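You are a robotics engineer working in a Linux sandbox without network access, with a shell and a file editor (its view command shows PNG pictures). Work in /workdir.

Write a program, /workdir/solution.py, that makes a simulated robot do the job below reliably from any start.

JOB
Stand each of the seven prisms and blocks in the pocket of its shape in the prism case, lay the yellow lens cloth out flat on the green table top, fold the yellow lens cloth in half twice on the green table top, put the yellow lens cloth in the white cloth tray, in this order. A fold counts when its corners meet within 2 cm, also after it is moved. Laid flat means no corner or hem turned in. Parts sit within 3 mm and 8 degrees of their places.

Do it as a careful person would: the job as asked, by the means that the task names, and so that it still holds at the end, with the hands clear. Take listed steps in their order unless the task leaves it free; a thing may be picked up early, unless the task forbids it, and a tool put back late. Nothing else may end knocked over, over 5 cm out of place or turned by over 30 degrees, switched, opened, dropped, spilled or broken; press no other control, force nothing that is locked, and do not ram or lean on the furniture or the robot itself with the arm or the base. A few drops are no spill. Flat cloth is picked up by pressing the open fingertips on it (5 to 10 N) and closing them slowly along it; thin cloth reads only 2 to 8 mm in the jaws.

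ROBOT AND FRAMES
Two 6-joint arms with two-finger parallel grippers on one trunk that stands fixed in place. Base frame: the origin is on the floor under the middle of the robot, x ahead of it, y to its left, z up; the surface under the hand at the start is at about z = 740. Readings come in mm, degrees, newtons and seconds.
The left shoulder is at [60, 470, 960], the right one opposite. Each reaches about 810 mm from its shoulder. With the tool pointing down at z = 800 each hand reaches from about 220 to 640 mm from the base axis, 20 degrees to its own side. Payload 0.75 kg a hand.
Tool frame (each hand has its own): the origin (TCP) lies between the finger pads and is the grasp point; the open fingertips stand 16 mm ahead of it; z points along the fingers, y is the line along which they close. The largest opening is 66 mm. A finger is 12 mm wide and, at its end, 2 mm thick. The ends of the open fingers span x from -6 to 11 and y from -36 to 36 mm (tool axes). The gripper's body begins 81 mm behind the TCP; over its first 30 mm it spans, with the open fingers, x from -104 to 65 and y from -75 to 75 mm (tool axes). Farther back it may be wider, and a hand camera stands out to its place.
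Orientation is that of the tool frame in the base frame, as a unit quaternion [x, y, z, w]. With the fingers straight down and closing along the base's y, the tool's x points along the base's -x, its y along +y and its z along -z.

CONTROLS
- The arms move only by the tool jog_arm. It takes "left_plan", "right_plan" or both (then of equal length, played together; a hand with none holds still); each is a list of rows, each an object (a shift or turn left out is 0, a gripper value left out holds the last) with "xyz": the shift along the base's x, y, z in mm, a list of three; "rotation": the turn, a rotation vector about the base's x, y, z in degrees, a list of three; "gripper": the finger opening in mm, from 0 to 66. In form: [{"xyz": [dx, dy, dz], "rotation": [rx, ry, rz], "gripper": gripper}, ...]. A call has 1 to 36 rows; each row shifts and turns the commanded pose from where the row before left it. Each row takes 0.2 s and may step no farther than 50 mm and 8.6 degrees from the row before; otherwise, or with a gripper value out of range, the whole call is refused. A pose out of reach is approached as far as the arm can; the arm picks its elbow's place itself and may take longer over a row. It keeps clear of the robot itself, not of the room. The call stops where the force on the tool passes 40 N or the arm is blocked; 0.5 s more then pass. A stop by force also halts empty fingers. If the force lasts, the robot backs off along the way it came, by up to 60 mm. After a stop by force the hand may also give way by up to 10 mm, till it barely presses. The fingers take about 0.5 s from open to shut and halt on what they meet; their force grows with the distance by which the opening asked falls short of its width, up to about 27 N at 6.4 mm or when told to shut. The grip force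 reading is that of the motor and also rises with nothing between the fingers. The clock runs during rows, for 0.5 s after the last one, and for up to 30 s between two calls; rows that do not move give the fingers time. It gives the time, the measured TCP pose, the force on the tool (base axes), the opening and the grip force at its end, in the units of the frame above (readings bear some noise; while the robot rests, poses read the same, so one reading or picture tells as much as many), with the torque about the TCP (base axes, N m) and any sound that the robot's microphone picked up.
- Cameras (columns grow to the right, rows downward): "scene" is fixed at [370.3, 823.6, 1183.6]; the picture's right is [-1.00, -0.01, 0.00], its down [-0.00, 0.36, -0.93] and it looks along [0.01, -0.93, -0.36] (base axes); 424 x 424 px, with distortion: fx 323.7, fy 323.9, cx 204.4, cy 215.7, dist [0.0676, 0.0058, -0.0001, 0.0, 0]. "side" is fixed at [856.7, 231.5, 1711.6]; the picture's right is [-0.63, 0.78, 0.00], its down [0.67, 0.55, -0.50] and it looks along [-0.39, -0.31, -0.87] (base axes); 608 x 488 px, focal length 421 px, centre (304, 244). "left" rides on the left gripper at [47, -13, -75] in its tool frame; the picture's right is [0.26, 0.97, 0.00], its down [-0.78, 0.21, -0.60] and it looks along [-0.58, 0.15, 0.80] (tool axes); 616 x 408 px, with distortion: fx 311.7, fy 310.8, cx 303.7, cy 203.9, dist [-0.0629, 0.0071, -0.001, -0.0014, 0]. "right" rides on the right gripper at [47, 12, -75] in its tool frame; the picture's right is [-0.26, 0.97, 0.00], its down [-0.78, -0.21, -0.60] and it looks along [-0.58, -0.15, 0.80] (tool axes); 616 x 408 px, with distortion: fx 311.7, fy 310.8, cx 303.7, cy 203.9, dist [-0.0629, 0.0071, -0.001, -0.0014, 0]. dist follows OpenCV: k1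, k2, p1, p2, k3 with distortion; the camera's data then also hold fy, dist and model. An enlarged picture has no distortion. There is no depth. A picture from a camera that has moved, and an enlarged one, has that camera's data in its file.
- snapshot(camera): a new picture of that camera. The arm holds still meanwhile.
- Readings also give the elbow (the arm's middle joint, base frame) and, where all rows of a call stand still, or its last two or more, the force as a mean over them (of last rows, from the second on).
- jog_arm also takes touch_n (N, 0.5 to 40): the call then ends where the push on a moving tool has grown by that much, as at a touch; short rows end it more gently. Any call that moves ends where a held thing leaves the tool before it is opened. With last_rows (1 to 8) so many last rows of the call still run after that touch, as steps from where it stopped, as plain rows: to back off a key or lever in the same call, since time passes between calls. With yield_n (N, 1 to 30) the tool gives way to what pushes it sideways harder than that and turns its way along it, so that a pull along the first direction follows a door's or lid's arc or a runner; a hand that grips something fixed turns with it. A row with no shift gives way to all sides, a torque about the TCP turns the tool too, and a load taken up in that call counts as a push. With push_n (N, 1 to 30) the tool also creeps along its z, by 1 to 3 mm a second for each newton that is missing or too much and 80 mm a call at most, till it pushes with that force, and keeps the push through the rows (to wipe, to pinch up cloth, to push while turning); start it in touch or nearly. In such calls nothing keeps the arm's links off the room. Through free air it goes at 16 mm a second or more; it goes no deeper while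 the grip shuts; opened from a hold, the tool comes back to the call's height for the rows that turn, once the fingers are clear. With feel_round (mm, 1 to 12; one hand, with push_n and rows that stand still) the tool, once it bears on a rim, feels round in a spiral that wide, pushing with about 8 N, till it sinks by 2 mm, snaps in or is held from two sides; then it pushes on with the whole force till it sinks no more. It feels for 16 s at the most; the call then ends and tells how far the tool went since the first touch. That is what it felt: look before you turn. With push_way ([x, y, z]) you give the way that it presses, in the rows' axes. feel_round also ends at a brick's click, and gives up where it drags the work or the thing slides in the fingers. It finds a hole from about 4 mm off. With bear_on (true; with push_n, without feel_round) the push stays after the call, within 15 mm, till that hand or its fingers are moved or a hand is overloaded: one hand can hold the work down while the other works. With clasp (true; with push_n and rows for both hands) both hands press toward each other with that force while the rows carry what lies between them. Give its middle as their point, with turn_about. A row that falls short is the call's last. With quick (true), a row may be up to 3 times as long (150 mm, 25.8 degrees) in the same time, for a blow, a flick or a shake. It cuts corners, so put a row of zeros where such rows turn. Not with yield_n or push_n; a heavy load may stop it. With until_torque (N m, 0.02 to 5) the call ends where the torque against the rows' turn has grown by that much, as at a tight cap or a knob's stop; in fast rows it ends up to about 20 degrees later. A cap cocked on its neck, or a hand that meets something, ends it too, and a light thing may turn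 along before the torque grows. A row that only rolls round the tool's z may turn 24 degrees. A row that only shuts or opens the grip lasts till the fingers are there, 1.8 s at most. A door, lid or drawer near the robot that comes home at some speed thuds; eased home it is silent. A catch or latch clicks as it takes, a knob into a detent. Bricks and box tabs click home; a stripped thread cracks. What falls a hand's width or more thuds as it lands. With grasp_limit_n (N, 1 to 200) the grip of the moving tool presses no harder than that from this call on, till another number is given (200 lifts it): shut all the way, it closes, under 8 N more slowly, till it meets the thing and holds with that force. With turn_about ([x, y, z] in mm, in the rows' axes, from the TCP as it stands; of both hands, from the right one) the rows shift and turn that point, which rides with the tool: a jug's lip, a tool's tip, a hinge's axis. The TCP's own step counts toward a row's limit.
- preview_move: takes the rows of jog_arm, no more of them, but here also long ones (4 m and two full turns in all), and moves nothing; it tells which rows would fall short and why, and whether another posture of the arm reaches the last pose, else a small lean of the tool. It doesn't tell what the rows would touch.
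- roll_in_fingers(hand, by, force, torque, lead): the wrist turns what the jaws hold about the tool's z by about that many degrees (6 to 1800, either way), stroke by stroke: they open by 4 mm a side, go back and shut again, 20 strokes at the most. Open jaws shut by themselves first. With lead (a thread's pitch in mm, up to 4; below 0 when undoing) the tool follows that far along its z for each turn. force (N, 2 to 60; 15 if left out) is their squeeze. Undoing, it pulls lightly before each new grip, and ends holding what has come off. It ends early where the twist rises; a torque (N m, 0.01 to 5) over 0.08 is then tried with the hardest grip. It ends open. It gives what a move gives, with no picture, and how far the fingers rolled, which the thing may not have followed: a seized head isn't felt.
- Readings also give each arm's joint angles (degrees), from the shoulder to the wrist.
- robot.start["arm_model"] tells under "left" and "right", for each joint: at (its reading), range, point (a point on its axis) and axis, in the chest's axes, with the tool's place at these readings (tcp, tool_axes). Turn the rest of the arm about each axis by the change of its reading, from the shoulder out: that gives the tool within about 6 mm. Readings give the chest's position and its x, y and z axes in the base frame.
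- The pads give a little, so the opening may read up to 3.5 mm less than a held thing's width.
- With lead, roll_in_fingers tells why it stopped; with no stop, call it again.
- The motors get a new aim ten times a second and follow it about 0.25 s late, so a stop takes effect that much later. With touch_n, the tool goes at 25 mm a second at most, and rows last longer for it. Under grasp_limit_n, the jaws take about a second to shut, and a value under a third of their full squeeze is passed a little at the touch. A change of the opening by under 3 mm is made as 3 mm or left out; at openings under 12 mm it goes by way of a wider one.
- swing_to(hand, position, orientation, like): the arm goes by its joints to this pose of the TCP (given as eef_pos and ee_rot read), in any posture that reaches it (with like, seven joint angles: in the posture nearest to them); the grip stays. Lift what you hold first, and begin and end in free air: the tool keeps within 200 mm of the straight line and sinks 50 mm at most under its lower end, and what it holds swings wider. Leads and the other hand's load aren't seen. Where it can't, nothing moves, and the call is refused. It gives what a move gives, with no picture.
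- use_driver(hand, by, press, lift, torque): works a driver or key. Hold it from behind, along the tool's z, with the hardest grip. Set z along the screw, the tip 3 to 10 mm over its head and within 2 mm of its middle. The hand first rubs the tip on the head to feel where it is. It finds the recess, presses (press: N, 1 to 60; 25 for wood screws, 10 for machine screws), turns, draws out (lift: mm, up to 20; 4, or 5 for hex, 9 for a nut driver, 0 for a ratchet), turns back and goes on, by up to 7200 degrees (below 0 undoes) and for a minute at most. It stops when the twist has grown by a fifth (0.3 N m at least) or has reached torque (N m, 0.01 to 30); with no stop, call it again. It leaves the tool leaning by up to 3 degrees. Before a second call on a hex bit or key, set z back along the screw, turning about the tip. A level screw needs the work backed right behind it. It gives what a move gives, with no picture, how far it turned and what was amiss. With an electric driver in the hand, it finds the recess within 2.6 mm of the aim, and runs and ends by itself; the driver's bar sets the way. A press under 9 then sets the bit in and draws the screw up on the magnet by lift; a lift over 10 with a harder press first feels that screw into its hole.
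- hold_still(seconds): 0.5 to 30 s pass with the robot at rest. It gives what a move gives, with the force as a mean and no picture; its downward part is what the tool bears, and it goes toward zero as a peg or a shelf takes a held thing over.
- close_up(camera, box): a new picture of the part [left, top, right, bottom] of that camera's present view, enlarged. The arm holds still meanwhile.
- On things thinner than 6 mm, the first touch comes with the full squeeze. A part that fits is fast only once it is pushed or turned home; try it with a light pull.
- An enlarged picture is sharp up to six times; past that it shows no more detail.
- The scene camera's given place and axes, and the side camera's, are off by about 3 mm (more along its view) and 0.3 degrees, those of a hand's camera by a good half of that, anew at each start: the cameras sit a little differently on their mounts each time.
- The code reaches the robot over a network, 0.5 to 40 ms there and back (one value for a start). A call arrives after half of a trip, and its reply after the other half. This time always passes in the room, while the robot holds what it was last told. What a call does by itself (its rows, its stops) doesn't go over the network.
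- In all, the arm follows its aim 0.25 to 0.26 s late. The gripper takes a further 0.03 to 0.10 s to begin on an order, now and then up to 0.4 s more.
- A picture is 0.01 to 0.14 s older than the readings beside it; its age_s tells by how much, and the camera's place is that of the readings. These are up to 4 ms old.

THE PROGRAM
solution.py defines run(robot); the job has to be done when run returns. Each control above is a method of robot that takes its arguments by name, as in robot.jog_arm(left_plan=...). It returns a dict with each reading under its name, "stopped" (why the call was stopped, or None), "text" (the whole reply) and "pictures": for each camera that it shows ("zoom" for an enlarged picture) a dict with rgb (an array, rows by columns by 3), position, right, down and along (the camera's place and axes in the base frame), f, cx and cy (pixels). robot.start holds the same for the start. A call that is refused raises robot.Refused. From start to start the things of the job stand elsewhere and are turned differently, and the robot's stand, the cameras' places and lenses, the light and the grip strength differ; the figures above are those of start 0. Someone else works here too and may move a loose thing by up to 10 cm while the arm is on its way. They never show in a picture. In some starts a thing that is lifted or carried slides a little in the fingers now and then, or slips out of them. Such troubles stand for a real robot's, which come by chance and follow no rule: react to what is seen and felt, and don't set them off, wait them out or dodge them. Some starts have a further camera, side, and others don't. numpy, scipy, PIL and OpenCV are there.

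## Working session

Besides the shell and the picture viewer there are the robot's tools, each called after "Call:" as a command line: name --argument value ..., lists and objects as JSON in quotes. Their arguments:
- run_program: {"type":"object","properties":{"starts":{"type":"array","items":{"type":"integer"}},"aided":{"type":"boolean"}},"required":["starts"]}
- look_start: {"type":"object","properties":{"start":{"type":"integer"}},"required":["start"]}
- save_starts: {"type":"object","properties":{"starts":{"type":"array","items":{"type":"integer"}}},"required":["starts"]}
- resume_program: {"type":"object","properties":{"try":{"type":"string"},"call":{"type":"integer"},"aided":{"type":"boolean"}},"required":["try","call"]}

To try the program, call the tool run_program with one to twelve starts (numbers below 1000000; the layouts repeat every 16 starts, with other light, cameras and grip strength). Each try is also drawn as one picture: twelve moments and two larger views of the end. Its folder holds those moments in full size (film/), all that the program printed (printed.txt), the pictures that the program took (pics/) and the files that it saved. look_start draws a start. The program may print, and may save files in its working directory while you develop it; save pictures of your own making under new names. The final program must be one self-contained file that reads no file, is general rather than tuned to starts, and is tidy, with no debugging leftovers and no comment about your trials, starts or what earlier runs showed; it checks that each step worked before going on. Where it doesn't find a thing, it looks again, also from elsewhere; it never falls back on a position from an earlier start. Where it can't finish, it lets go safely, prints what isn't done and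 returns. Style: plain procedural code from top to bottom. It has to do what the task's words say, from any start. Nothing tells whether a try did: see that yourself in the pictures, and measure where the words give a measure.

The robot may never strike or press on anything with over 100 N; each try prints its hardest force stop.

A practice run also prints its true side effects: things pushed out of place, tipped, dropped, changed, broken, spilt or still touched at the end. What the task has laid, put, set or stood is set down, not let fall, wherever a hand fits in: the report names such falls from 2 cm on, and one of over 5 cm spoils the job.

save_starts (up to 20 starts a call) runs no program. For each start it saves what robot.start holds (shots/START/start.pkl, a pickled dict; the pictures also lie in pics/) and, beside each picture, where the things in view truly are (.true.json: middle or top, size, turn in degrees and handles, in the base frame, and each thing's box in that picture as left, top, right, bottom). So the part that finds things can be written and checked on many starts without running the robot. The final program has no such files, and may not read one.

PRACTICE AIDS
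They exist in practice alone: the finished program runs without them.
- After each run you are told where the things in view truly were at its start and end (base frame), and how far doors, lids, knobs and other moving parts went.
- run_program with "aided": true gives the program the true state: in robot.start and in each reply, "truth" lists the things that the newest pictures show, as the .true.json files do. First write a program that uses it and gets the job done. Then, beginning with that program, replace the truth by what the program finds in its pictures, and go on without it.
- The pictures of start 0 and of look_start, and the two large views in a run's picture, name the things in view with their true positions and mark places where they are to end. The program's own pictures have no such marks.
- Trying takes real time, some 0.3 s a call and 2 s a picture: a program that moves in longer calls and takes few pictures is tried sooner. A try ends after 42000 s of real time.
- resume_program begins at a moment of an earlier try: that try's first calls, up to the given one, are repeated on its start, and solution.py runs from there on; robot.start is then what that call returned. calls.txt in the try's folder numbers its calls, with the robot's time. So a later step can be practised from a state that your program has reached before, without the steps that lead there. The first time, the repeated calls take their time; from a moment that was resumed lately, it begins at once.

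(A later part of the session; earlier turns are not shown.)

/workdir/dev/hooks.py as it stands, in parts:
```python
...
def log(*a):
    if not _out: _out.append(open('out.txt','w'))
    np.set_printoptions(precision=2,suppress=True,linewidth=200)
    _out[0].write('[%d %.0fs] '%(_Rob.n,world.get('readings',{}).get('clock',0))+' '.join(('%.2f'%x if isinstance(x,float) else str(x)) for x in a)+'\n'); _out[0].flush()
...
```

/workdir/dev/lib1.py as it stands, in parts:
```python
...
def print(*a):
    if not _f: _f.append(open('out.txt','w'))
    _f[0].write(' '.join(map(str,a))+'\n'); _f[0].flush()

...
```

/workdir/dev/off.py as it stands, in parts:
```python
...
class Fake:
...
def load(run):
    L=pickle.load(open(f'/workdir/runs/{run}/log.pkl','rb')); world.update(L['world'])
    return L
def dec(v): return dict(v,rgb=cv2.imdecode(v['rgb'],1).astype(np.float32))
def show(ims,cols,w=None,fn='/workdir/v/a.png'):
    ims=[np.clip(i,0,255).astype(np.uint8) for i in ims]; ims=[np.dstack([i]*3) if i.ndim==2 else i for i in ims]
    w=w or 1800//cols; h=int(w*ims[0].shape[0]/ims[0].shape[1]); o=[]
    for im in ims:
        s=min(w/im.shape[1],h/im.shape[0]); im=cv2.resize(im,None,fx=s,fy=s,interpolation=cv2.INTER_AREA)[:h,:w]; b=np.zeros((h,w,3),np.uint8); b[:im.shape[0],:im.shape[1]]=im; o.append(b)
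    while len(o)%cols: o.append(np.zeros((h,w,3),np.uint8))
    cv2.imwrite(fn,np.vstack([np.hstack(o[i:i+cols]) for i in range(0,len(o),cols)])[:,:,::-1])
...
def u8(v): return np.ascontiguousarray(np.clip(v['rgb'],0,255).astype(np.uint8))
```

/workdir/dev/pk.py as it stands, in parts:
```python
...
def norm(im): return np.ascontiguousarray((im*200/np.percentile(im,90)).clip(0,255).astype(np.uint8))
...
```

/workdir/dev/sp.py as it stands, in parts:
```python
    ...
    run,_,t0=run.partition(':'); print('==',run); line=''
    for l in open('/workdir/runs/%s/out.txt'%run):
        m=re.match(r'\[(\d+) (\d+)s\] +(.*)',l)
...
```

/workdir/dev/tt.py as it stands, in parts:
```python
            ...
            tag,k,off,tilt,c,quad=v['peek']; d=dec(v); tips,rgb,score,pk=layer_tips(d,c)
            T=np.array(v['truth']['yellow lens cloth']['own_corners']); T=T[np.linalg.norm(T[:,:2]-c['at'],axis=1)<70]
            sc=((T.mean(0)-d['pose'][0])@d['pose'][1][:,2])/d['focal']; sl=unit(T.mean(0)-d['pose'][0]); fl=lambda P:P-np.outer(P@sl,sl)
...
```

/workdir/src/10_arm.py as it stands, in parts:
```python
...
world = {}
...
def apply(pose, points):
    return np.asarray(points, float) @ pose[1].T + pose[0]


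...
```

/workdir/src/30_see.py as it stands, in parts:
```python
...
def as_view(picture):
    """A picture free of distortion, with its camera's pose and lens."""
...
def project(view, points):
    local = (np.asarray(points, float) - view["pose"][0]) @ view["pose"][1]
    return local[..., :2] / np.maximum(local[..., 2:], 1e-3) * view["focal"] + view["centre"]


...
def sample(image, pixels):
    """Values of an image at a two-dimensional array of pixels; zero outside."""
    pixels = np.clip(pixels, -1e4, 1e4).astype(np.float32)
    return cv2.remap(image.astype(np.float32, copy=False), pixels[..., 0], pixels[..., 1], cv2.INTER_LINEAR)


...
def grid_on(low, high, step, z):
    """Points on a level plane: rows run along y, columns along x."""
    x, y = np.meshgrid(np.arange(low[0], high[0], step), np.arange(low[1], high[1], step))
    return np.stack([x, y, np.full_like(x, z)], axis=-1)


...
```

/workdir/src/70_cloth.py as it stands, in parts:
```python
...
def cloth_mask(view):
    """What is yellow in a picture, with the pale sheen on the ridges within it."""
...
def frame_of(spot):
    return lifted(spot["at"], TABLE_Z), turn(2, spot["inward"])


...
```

View /workdir/v/a.png

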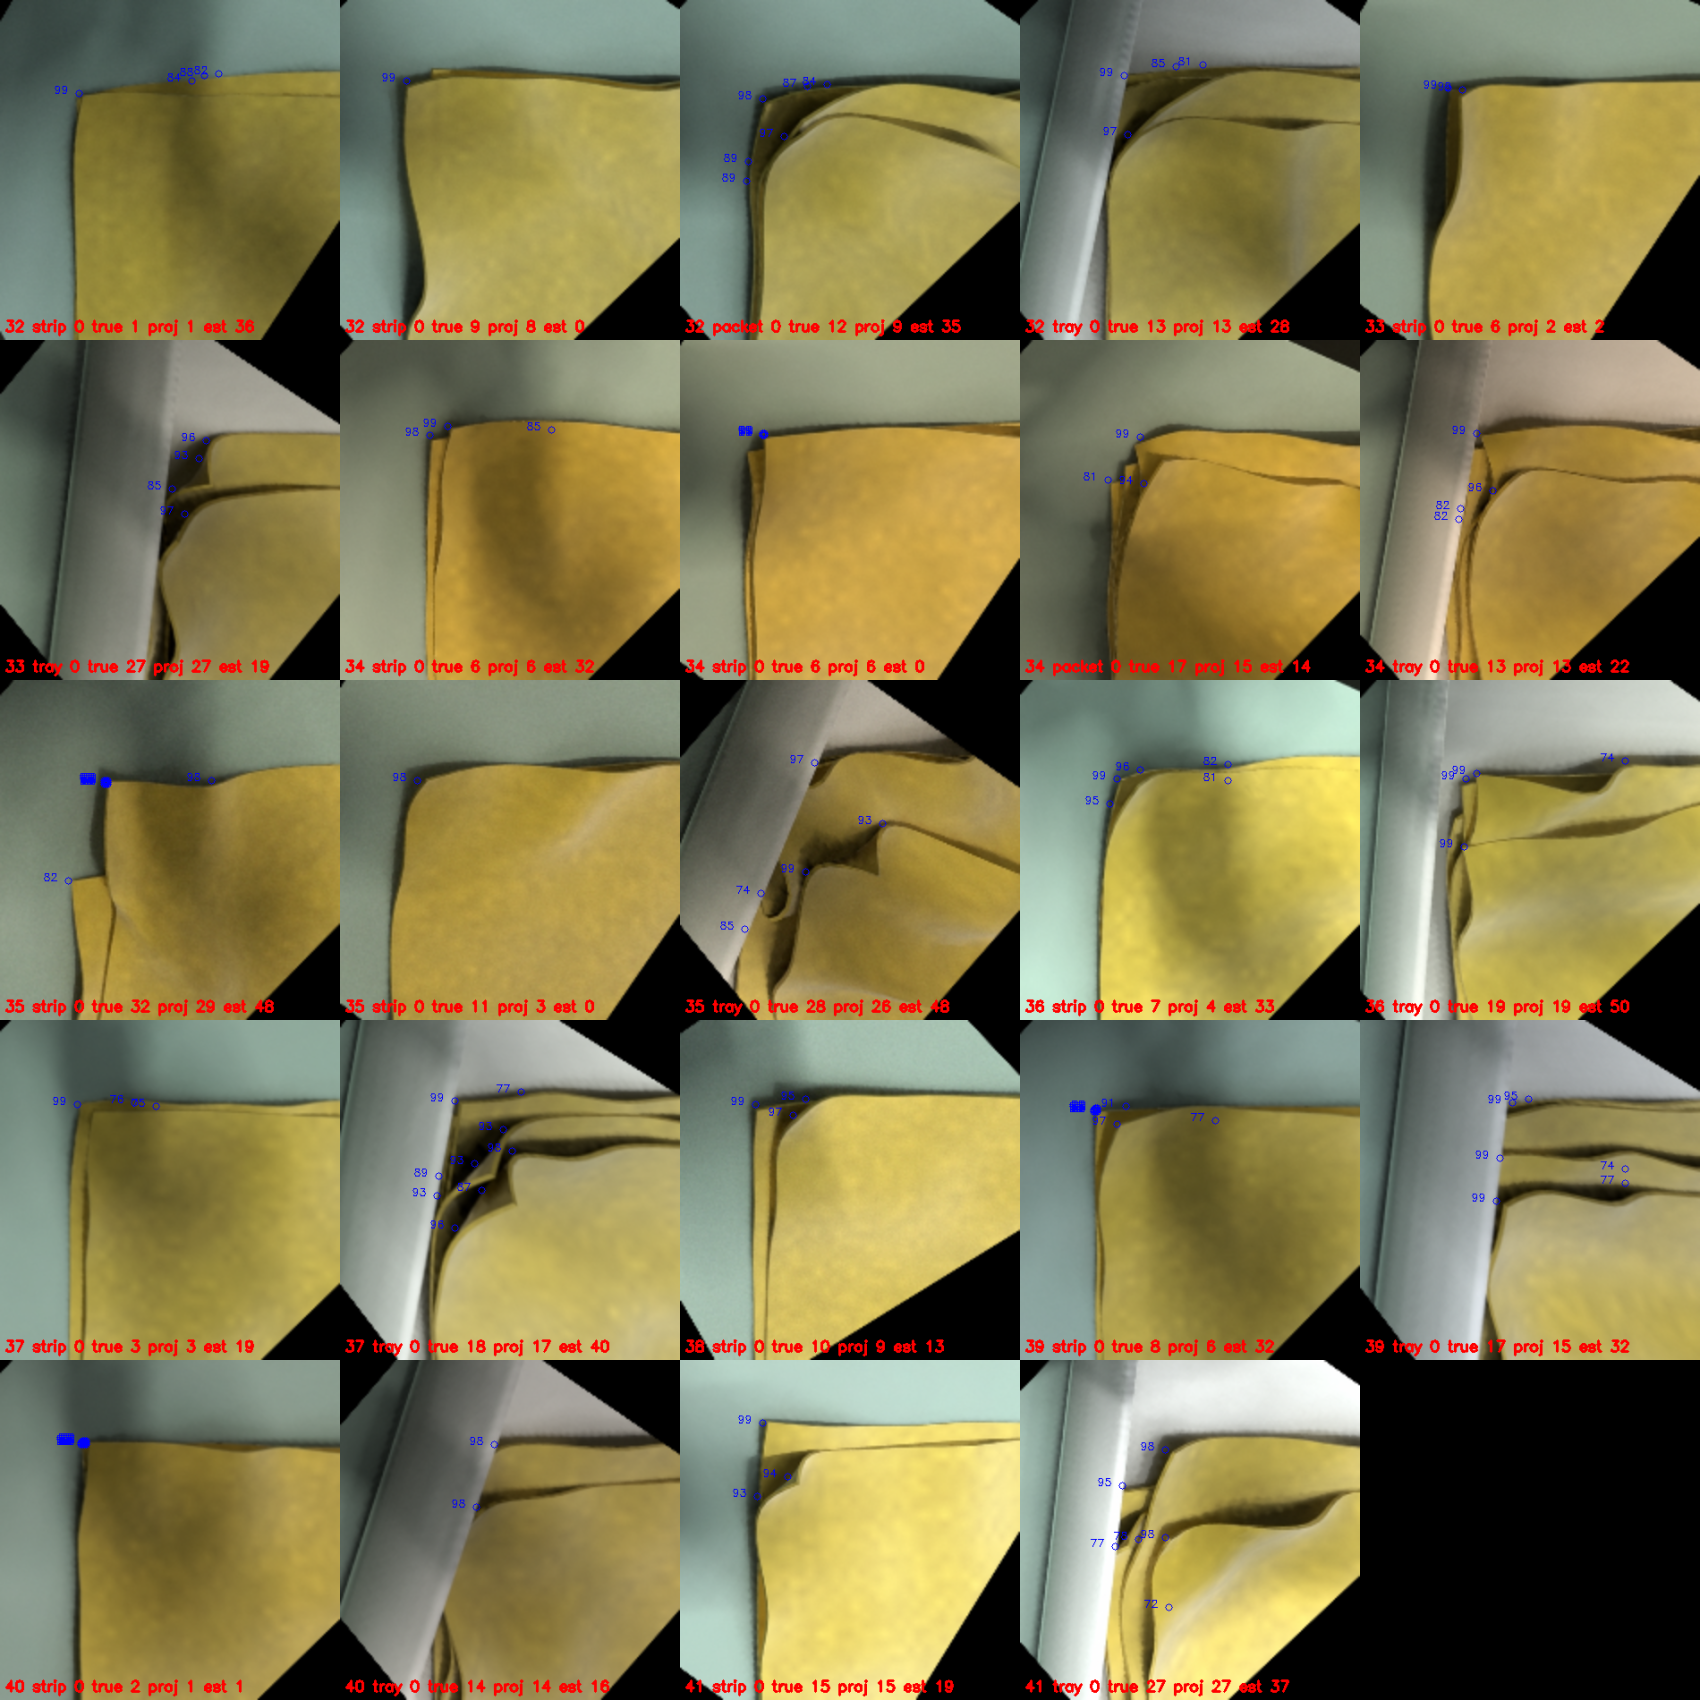

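```bash
cd /workdir && cat > dev/tips.py <<'EOF'
def hem_runs(shade):
    """For each cell: how much of a hem runs from it along the rows, for 18 mm and with any waves."""
    step = ndimage.gaussian_filter(shade, (1.0, 1.3), order=(1, 0)).clip(0)
    step, run = np.minimum(ndimage.white_tophat(step, (11, 1)) / TH, 1.0), np.zeros_like(step)
    for weight in np.linspace(0.5, 1.5, LEN) / LEN:
        ahead = np.roll(run, -1, axis=1)
        run = weight * step + np.maximum(ahead, ndimage.maximum_filter1d(ahead, 3, axis=0) - 0.1 * weight)
    return run
TH=0.035; LEN=36
def layer_tips(view, corner):
    frame = frame_of(dict(corner, inward=corner["inward"] - 45.0))
    grid = apply(frame, grid_on((-25, -25), (70, 70), 0.5, 4.0))
    rgb = sample(view["rgb"], project(view, grid))
    shade = np.where(sample(cloth_mask(view), project(view, grid)) > 0.5, np.log(rgb[..., 0] + 30.0), 3.8)
    score = ndimage.gaussian_filter(np.minimum(hem_runs(shade), hem_runs(shade.T).T)[:150, :150],0.7)
    peaks = (score > 0.8) & (score == ndimage.maximum_filter(score, 17))
    tips = grid[:150, :150][peaks]
    return tips, rgb, score, np.argwhere(peaks)
EOF
python3 dev/tt.py "(0,45,-45)" tray,packet 109; python3 - <<'EOF'
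import cv2; im=cv2.imread('/workdir/v/a.png'); print(im.shape); cv2.imwrite('/workdir/v/a.png',cv2.resize(im,None,fx=.72,fy=.72,interpolation=cv2.INTER_AREA))
EOF
```

```text
(2720, 1700, 3)
```

View /workdir/v/a.png

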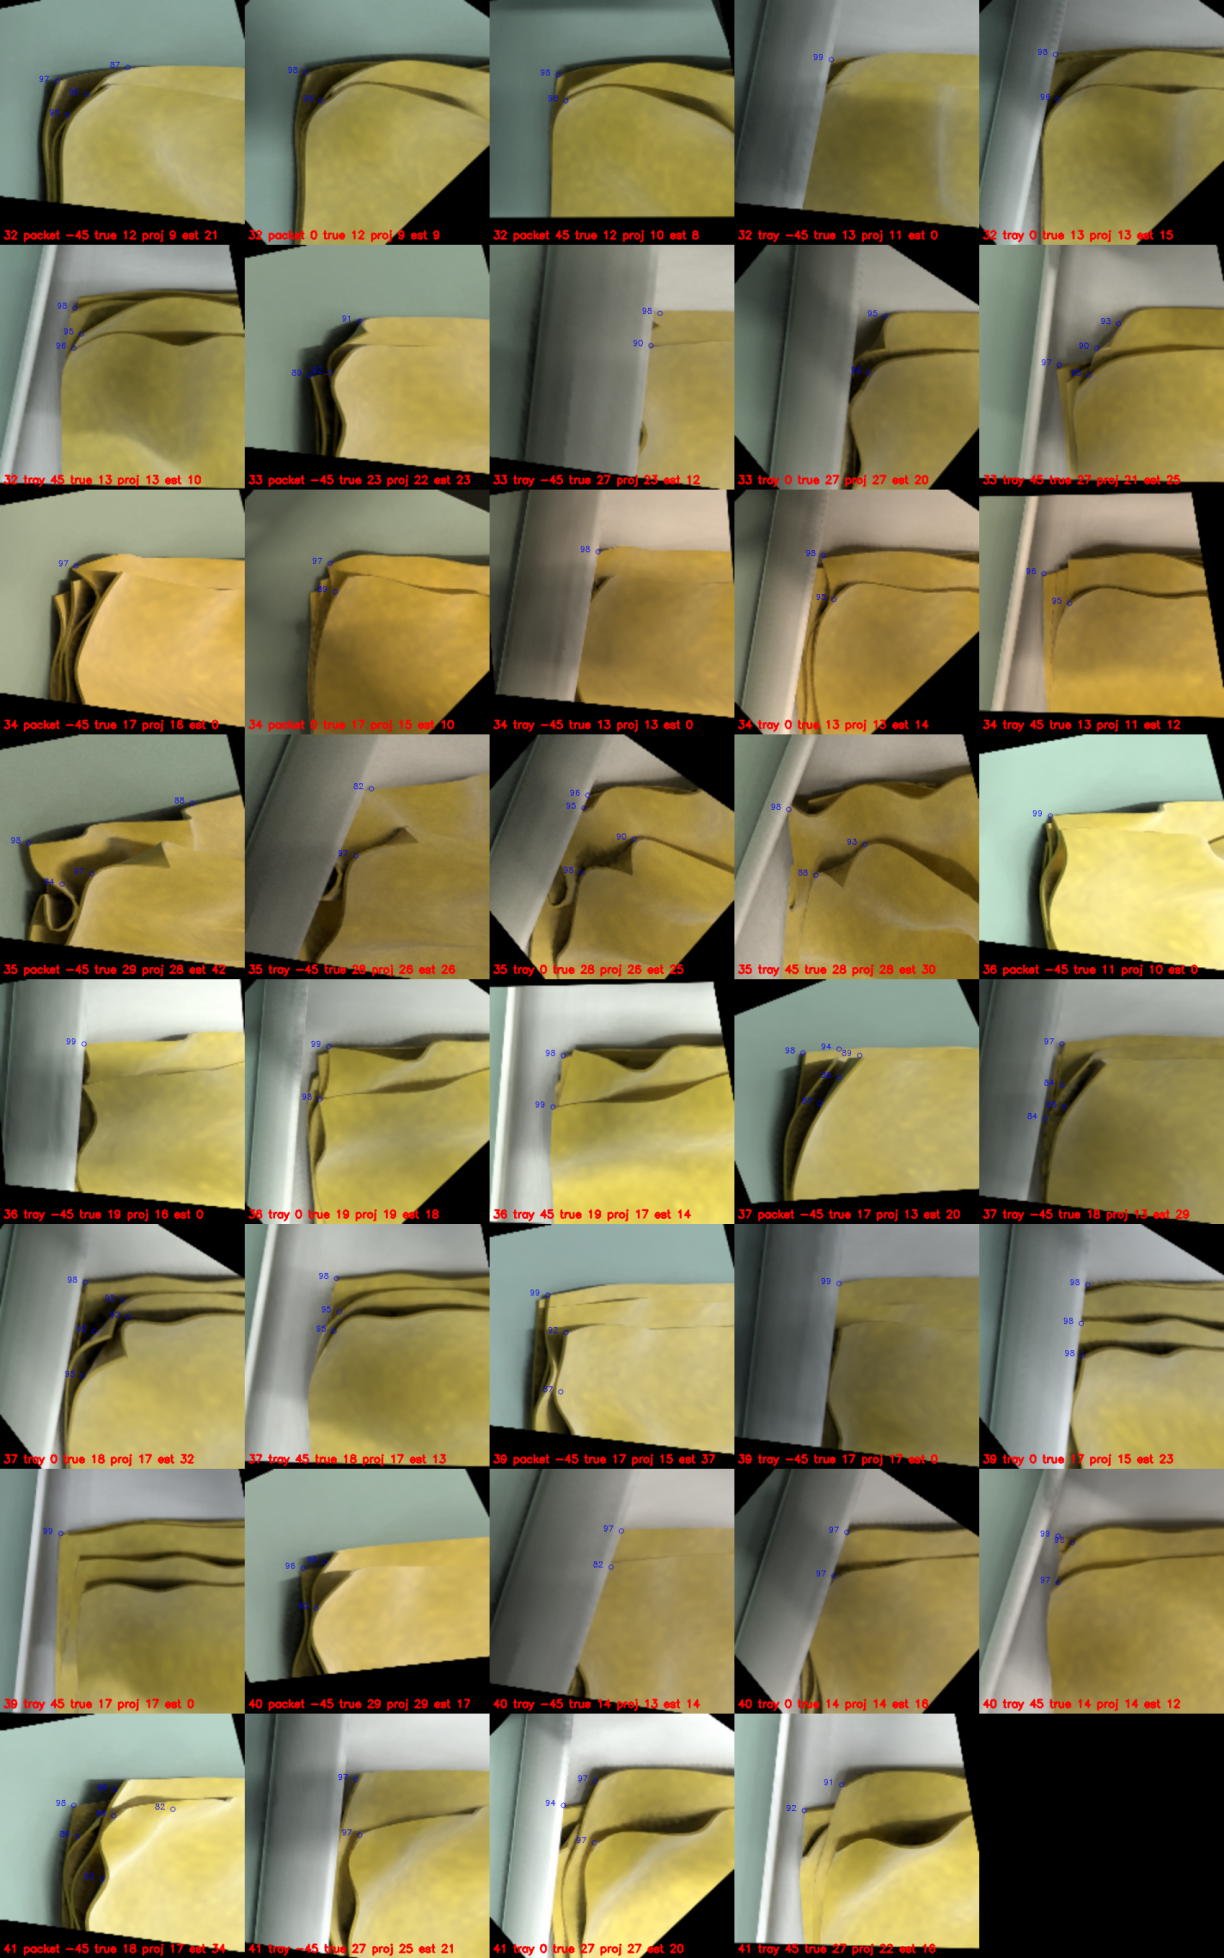

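```bash
cd /workdir && cat > /tmp/t2.py <<'EOF'
exec(open('/workdir/dev/off.py').read())
import re
for r in sorted(glob.glob('/workdir/runs/109_*')+glob.glob('/workdir/runs/108_*')+glob.glob('/workdir/runs/107_*')):
    lines=open(r+'/out.txt').read().split('\n'); L=None
    for i,l in enumerate(lines):
        if 'held thing left' in l:
            h=re.search(r'\((\w+) hand',l)[1]; n=int(l[1:].split()[0])
            p=[x for x in lines[:i] if 'PINCH '+h[0] in x]
            if not p: continue
            p=p[-1]; k=int(p[1:].split()[0])
            if n-k<16: print(r[-11:],h[0],'+%d'%(n-k),re.search(r'row \d+',l)[0],' '.join(p.split()[4:])[:100])
EOF
python3 /tmp/t2.py | head -50; cat runs/10[789]_*/out.txt | grep PINCH | sed 's/.*open //' | awk '{printf "%.1f\n",$1}' | sort -n | uniq -c | head -24 | tr '\n' ';'
```

```text
108_start36 r +1 row 4 corner 9 off 0 lean 15 ang 90 r 575 k2 d9 z0 open 1.30 touch [24. -4.] pin [14. -5.]
108_start47 l +8 row 5 corner 9 off 30 lean 15 ang 89 r 590 k0 d0 z1 open 1.90 touch [25. 5.] pin [29. -1.]
109_start33 l +1 row 4 1 9 off -45 lean 15 ang 94 r 585 k1 d8 z0 open 1.30 touch [22. -6.] pin [23. 3.]
109_start34 r +1 row 3 1 9 off -45 lean 15 ang 94 r 481 k0 d4 z0 open 2.00 touch [24. -6.] pin [19. -2.]
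109_start36 r +15 row 9 1 14 off 0 lean 15 ang 87 r 571 k2 d7 z0 open 1.90 touch [33. -4.] pin [22. -7.]
109_start37 l +1 row 5 1 9 off 0 lean 15 ang 103 r 619 k0 d6 z0 open 2.10 touch [24. -6.] pin [ 19. -11.]
109_start38 r +7 row 2 1 9 off 0 lean 15 ang 111 r 609 k0 d6 z0 open 1.50 touch [24. -5.] pin [ 19. -13.]
109_start39 r +1 row 4 1 9 off -15 lean 15 ang 93 r 611 k2 d3 z0 open 1.70 touch [ 22. -10.] pin [ 10. -11.]
109_start47 r +1 row 4 1 9 off -30 lean 30 ang 87 r 632 k2 d29 z0 open 2.20 touch [ 21. -12.] pin [ 9. -8.]
109_start47 r +15 row 2 1 9 off 0 lean -15 ang 123 r 395 k1 d86 z2 open 1.90 touch [24. 2.] pin [20. 2.]
109_start47 r +9 row 1 1 9 off 45 lean -15 ang 95 r 265 k0 d2 z8 open 1.10 touch [19. 13.] pin [21. 11.]
     54 0.0;      2 0.2;      1 0.4;      2 1.0;      2 1.1;      2 1.2;      6 1.3;      8 1.4;     46 1.5;     72 1.6;     52 1.7;    119 1.8;     83 1.9;     68 2.0;     40 2.1;     50 2.2;     13 2.3;     10 2.4;      6 2.5;     12 2.6;      6 2.7;      4 2.8;      2 2.9;      5 3.0;
```

```bash
cd /workdir && cat > /tmp/t3.py <<'EOF'
exec(open('/workdir/dev/off.py').read())
import re
for run in ('109_start47','109_start36','109_start38','109_start46'):
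    L=load(run); print(run,world['place'][0],world['tray'][0].round(),world['case'][0].round())
    lines=open('/workdir/runs/%s/out.txt'%run).read().split('\n'); prev=''
    for i,l in enumerate(lines):
        if 'NO PLAN' in l and 'NO PLAN' not in prev:
            n=sum(1 for x in lines[i:i+30] if 'NO PLAN' in x and x.split()[0]==l.split()[0])
            p=[x for x in lines[:i] if 'inspect {' in x and "'l'" in x and "'r'" in x][-1]; k=int([x for x in lines[:i] if 'PINCH' in x][-1][1:].split()[0])
            print('  ',l.split()[0],'x%d +%d'%(n,int(l[1:].split()[0])-k),re.sub(r'\(\[[^]]*\], ','',p[p.index('{'):])[:120])
        prev=l
EOF
python3 /tmp/t3.py | head -50
```

```text
109_start47 [ 390. -185.  740.] [ 388. -604.  743.] [563. 140. 757.]
   [102 x2 +13 {'l': [368.0, 15.0], -126, 0, 14), 'r': [401.0, -143.0], 108, 30, 15)}
   [120 x6 +4 {'l': [257.0, -74.0], 43, -15, 11), 'r': [529.0, -124.0], 109, 15, 3)}
   [123 x27 +7 {'l': [257.0, -74.0], 43, -15, 11), 'r': [529.0, -124.0], 109, 15, 3)}
   [152 x1 +15 {'l': [273.0, -42.0], -101, 15, 8), 'r': [352.0, -204.0], 21, -15, 10)}
   [155 x27 +18 {'l': [273.0, -42.0], -101, 15, 8), 'r': [352.0, -204.0], 21, -15, 10)}
   [224 x3 +10 {'l': [361.0, -174.0], -52, 47, 48), 'r': [541.0, -346.0], 59, 15, 6)}
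   [266 x1 +8 {'l': [314.0, -27.0], -121, 15, 3), 'r': [262.0, -297.0], -8, -15, 15)}
   [308 x1 +6 {'l': [317.0, -32.0], -119, 15, 6), 'r': [261.0, -311.0], -3, -15, 15)}
   [347 x2 +6 {'l': [315.0, -39.0], -119, 15, 3), 'r': [259.0, -299.0], -7, -15, 15)}
   [391 x1 +8 {'l': [274.0, -42.0], -104, 15, 6), 'r': [281.0, -325.0], -3, -15, 11)}
   [438 x2 +3 {'l': [305.0, -32.0], -115, 15, 3), 'r': [265.0, -301.0], -5, -15, 14)}
109_start36 [ 420. -115.  740.] [ 382. -536.  743.] [582. 198. 757.]
   [92 x1 +4 {'l': [495.0, 21.0], -49, 15, 19), 'r': [267.0, -70.0], -45, 0, 10)}
   [137 x1 +3 {'l': [303.0, 23.0], -112, 15, 5), 'r': [292.0, -210.0], -3, -15, 14)}
   [174 x1 +4 {'l': [284.0, -24.0], -91, 15, 3), 'r': [298.0, -227.0], 1, -15, 16)}
   [193 x6 +4 {'l': [290.0, -33.0], 45, 0, 11), 'r': [571.0, -14.0], 73, 40, 27)}
   [263 x1 +3 {'l': [337.0, 61.0], -107, 15, 5), 'r': [389.0, -156.0], 113, 15, 8)}
109_start38 [420.   0. 740.] [ 400. -428.  743.] [561. 421. 757.]
   [313 x5 +5 {'l': [246.0, -34.0], 45, -30, 18), 'r': [412.0, -139.0], 83, 15, 10)}
109_start46 [ 420. -110.  740.] [ 348. -534.  743.] [535. 256. 757.]
   [127 x1 +8 {'l': [417.0, -46.0], -92, 30, 11), 'r': [558.0, -250.0], 37, 15, 2)}
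```

```bash
cd /workdir && cat > dev/ws.py <<'EOF'
# ws.py cols RUN:from:to... : the cloth from above before each lay, with true corners and the pinched spots
exec(open('/workdir/dev/off.py').read())
import re
ims=[]
for a in sys.argv[2:]:
    run,lo,hi=a.split(':'); L=load(run); lines=open('/workdir/runs/%s/out.txt'%run).read().split('\n')
    for l in lines:
        if 'CHOSE' in l and int(lo)<=int(l[1:].split()[0])<=int(hi):
            n=int(l[1:].split()[0]); v=[v for v in L['views'] if v['n']<=n][-1]; T=np.array(v['truth']['yellow lens cloth']['own_corners']); c=world['place'][0]
            g=grid_on(c[:2]-230,c[:2]+230,1.5,741.5).transpose(1,0,2)[::-1,::-1]; im=sample(dec(v)['rgb'],project(v,g)).astype(np.uint8).copy()
            px=lambda p:(int((c[1]+230-p[1])/1.5),int((c[0]+230-p[0])/1.5))
            for k,p in enumerate(T): cv2.putText(im,str(k),px(p),0,0.5,(255,0,0),2); cv2.circle(im,px(p),2,(255,0,0),-1)
            for h,(p,d) in (eval(l[l.index('CHOSE')+6:]) or {}).items(): cv2.circle(im,px(p),7,(0,0,255),1); cv2.putText(im,h[0],(px(p)[0]-16,px(p)[1]+14),0,0.6,(0,0,255),2)
            cv2.putText(im,'%s %d'%(run[-2:],n),(3,15),0,0.5,(255,255,255),1); ims.append(im)
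show(ims,int(sys.argv[1]),260)
EOF
python3 dev/ws.py 6 109_start36:60:340 109_start47:70:440
```

```text
(no output)
```

View /workdir/v/a.png

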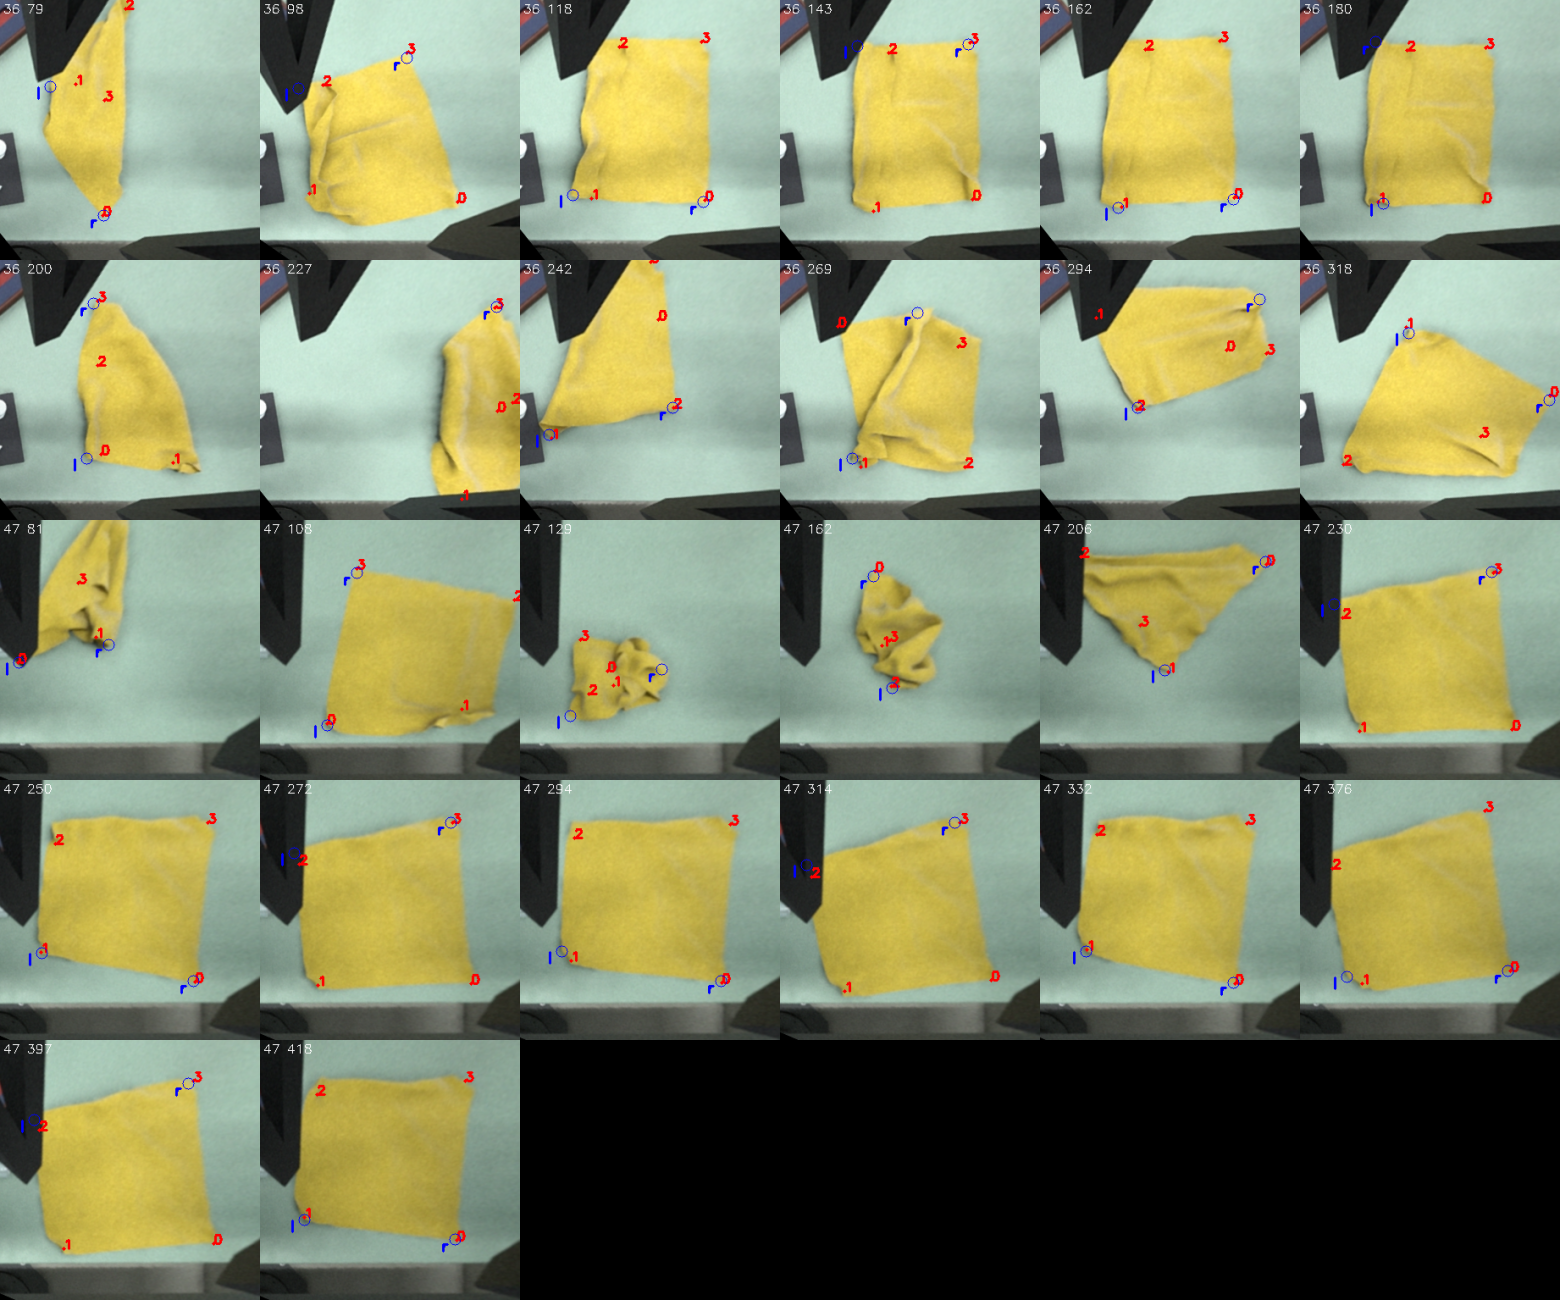

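```bash
cd /workdir && cat > dev/lays.py <<'EOF'
import glob,re,sys,numpy as np
res={}
for pre in sys.argv[1:]:
  for r in sorted(glob.glob('/workdir/runs/%s*'%pre)):
    try: lines=open(r+'/out.txt').read().split('\n')
    except: continue
    P={}; ok=False
    for l in lines:
        if 'CHOSE' in l: P={}; ok=False
        m=re.search(r'PINCH (\w).* k(\d) d(\d+) z.*open ([\d.]+)',l)
        if m: P[m[1]]=(int(m[2]),int(m[3]))
        if 'lay_down () -> True' in l: ok=True
        if 'SEE area' in l and ok:
            ok=False
            if len(P)==2 and max(p[1] for p in P.values())<16 and (P['l'][0]-P['r'][0])%2 and '([[' in l:
                T=np.array(eval(l[l.index('([['):])[0]); a,b=P['l'][0],P['r'][0]; o=[k for k in range(4) if k not in(a,b)]
                way='toFar' if T[[a,b],0].mean()>T[o,0].mean() else 'toNear'
                side=[np.linalg.norm(T[k,:2]-T[j,:2]) for k in (a,b) for j in o if (k-j)%2]
                res.setdefault(way,[]).append('%s:%d,%d,%d,%d'%(l.split('area ')[1].split()[0][1:],290-np.linalg.norm(T[a,:2]-T[b,:2]),290-side[0],290-side[1],290-np.linalg.norm(T[o[0],:2]-T[o[1],:2])))
for k,v in res.items():
    w=np.array([max(map(int,x.split(':')[1].split(',')[1:])) for x in v]); print(k,len(v),'trailing ok %.2f'%(w<25).mean(),'big %.2f'%(w>45).mean(),' '.join(v[-45:]))
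EOF
python3 dev/lays.py 097 104 107 108 109
```

```text
toNear 58 trailing ok 0.34 big 0.38 .88:17,13,12,18 .88:20,4,11,0 .90:14,11,9,4 .79:79,9,5,14 .81:32,25,25,5 .88:13,15,6,2 .87:54,13,0,0 .87:15,18,17,0 .91:11,26,-1,4 .88:4,46,7,60 .88:8,44,30,65 .90:17,0,9,8 .90:8,13,3,12 .90:22,28,0,2 .55:116,52,107,103 .91:28,14,28,9 .89:6,15,19,1 .89:15,56,4,42 .91:6,40,2,49 .88:12,58,4,46 .89:23,24,6,13 .79:56,11,4,101 .67:67,49,70,122 .79:52,24,-1,3 .83:24,4,79,7 .88:22,10,62,7 .87:25,32,13,-1 .90:12,18,8,10 .78:34,40,19,14 .89:8,32,0,0 .85:31,38,29,22 .67:104,17,17,150 .61:105,37,76,72 .92:-2,-1,-1,6 .81:42,24,50,30 .89:13,14,12,13 .87:15,27,6,56 .86:17,63,5,11 .93:2,2,29,27 .91:8,4,35,28 .93:2,2,26,27 .93:5,0,37,27 .81:19,86,10,12 .86:17,73,3,9 .86:29,73,7,13
toFar 47 trailing ok 0.60 big 0.30 .53:94,107,17,143 .91:12,12,4,6 .90:8,38,5,6 .81:13,44,62,-3 .82:19,35,65,-7 .82:22,31,73,4 .81:26,57,69,0 .78:15,78,0,35 .92:19,6,2,14 .91:10,10,20,10 .38:16,23,205,230 .94:6,0,12,3 .90:7,53,-2,43 .90:22,61,0,44 .92:12,2,10,4 .83:10,13,72,24 .85:12,64,9,36 .90:12,8,18,20 .92:14,6,6,1 .93:13,5,1,0 .93:15,7,8,2 .90:9,8,5,3 .90:16,5,8,12 .93:15,5,3,2 .89:15,14,12,5 .93:8,9,11,15 .90:10,24,10,0 .93:11,15,9,3 .91:9,10,5,7 .86:42,22,6,10 .91:12,6,4,2 .85:12,18,97,32 .93:20,5,5,0 .91:8,11,1,5 .91:23,11,7,12 .89:7,23,9,0 .89:15,2,6,14 .93:18,3,7,2 .88:20,36,5,1 .88:28,18,16,27 .29:35,242,110,56 .90:15,-2,11,2 .78:43,56,3,11 .91:8,7,34,29 .92:15,5,34,28
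```

```bash
cd /workdir && python3 - <<'EOF'
exec(open('dev/off.py').read())
ims=[]
for n in (0,14):
  for c in ('scene','side'):
    p=Fake(n).start['pictures'].get(c)
    if p is None: continue
    v=as_view(p); im=cv2.resize(u8(v),None,fx=2,fy=2)
    for x in (130,175):
      for y in (-150,150):
        a,b=project(v,[[x,y,660],[x,y,950]])*2; cv2.line(im,tuple(a.astype(int).tolist()),tuple(b.astype(int).tolist()),(255,0,0) if x>150 else (0,0,255),1)
    ims.append(im)
show(ims[:2],2,800)
EOF
grep -n "edge" src_v8_ridge/87_folds.py | cut -c1-220
```

```text
33:    if world["landing"] == "edge":
34:        near = world["edge"] - 30.0
37:        near = world["edge"] + 40.0
```

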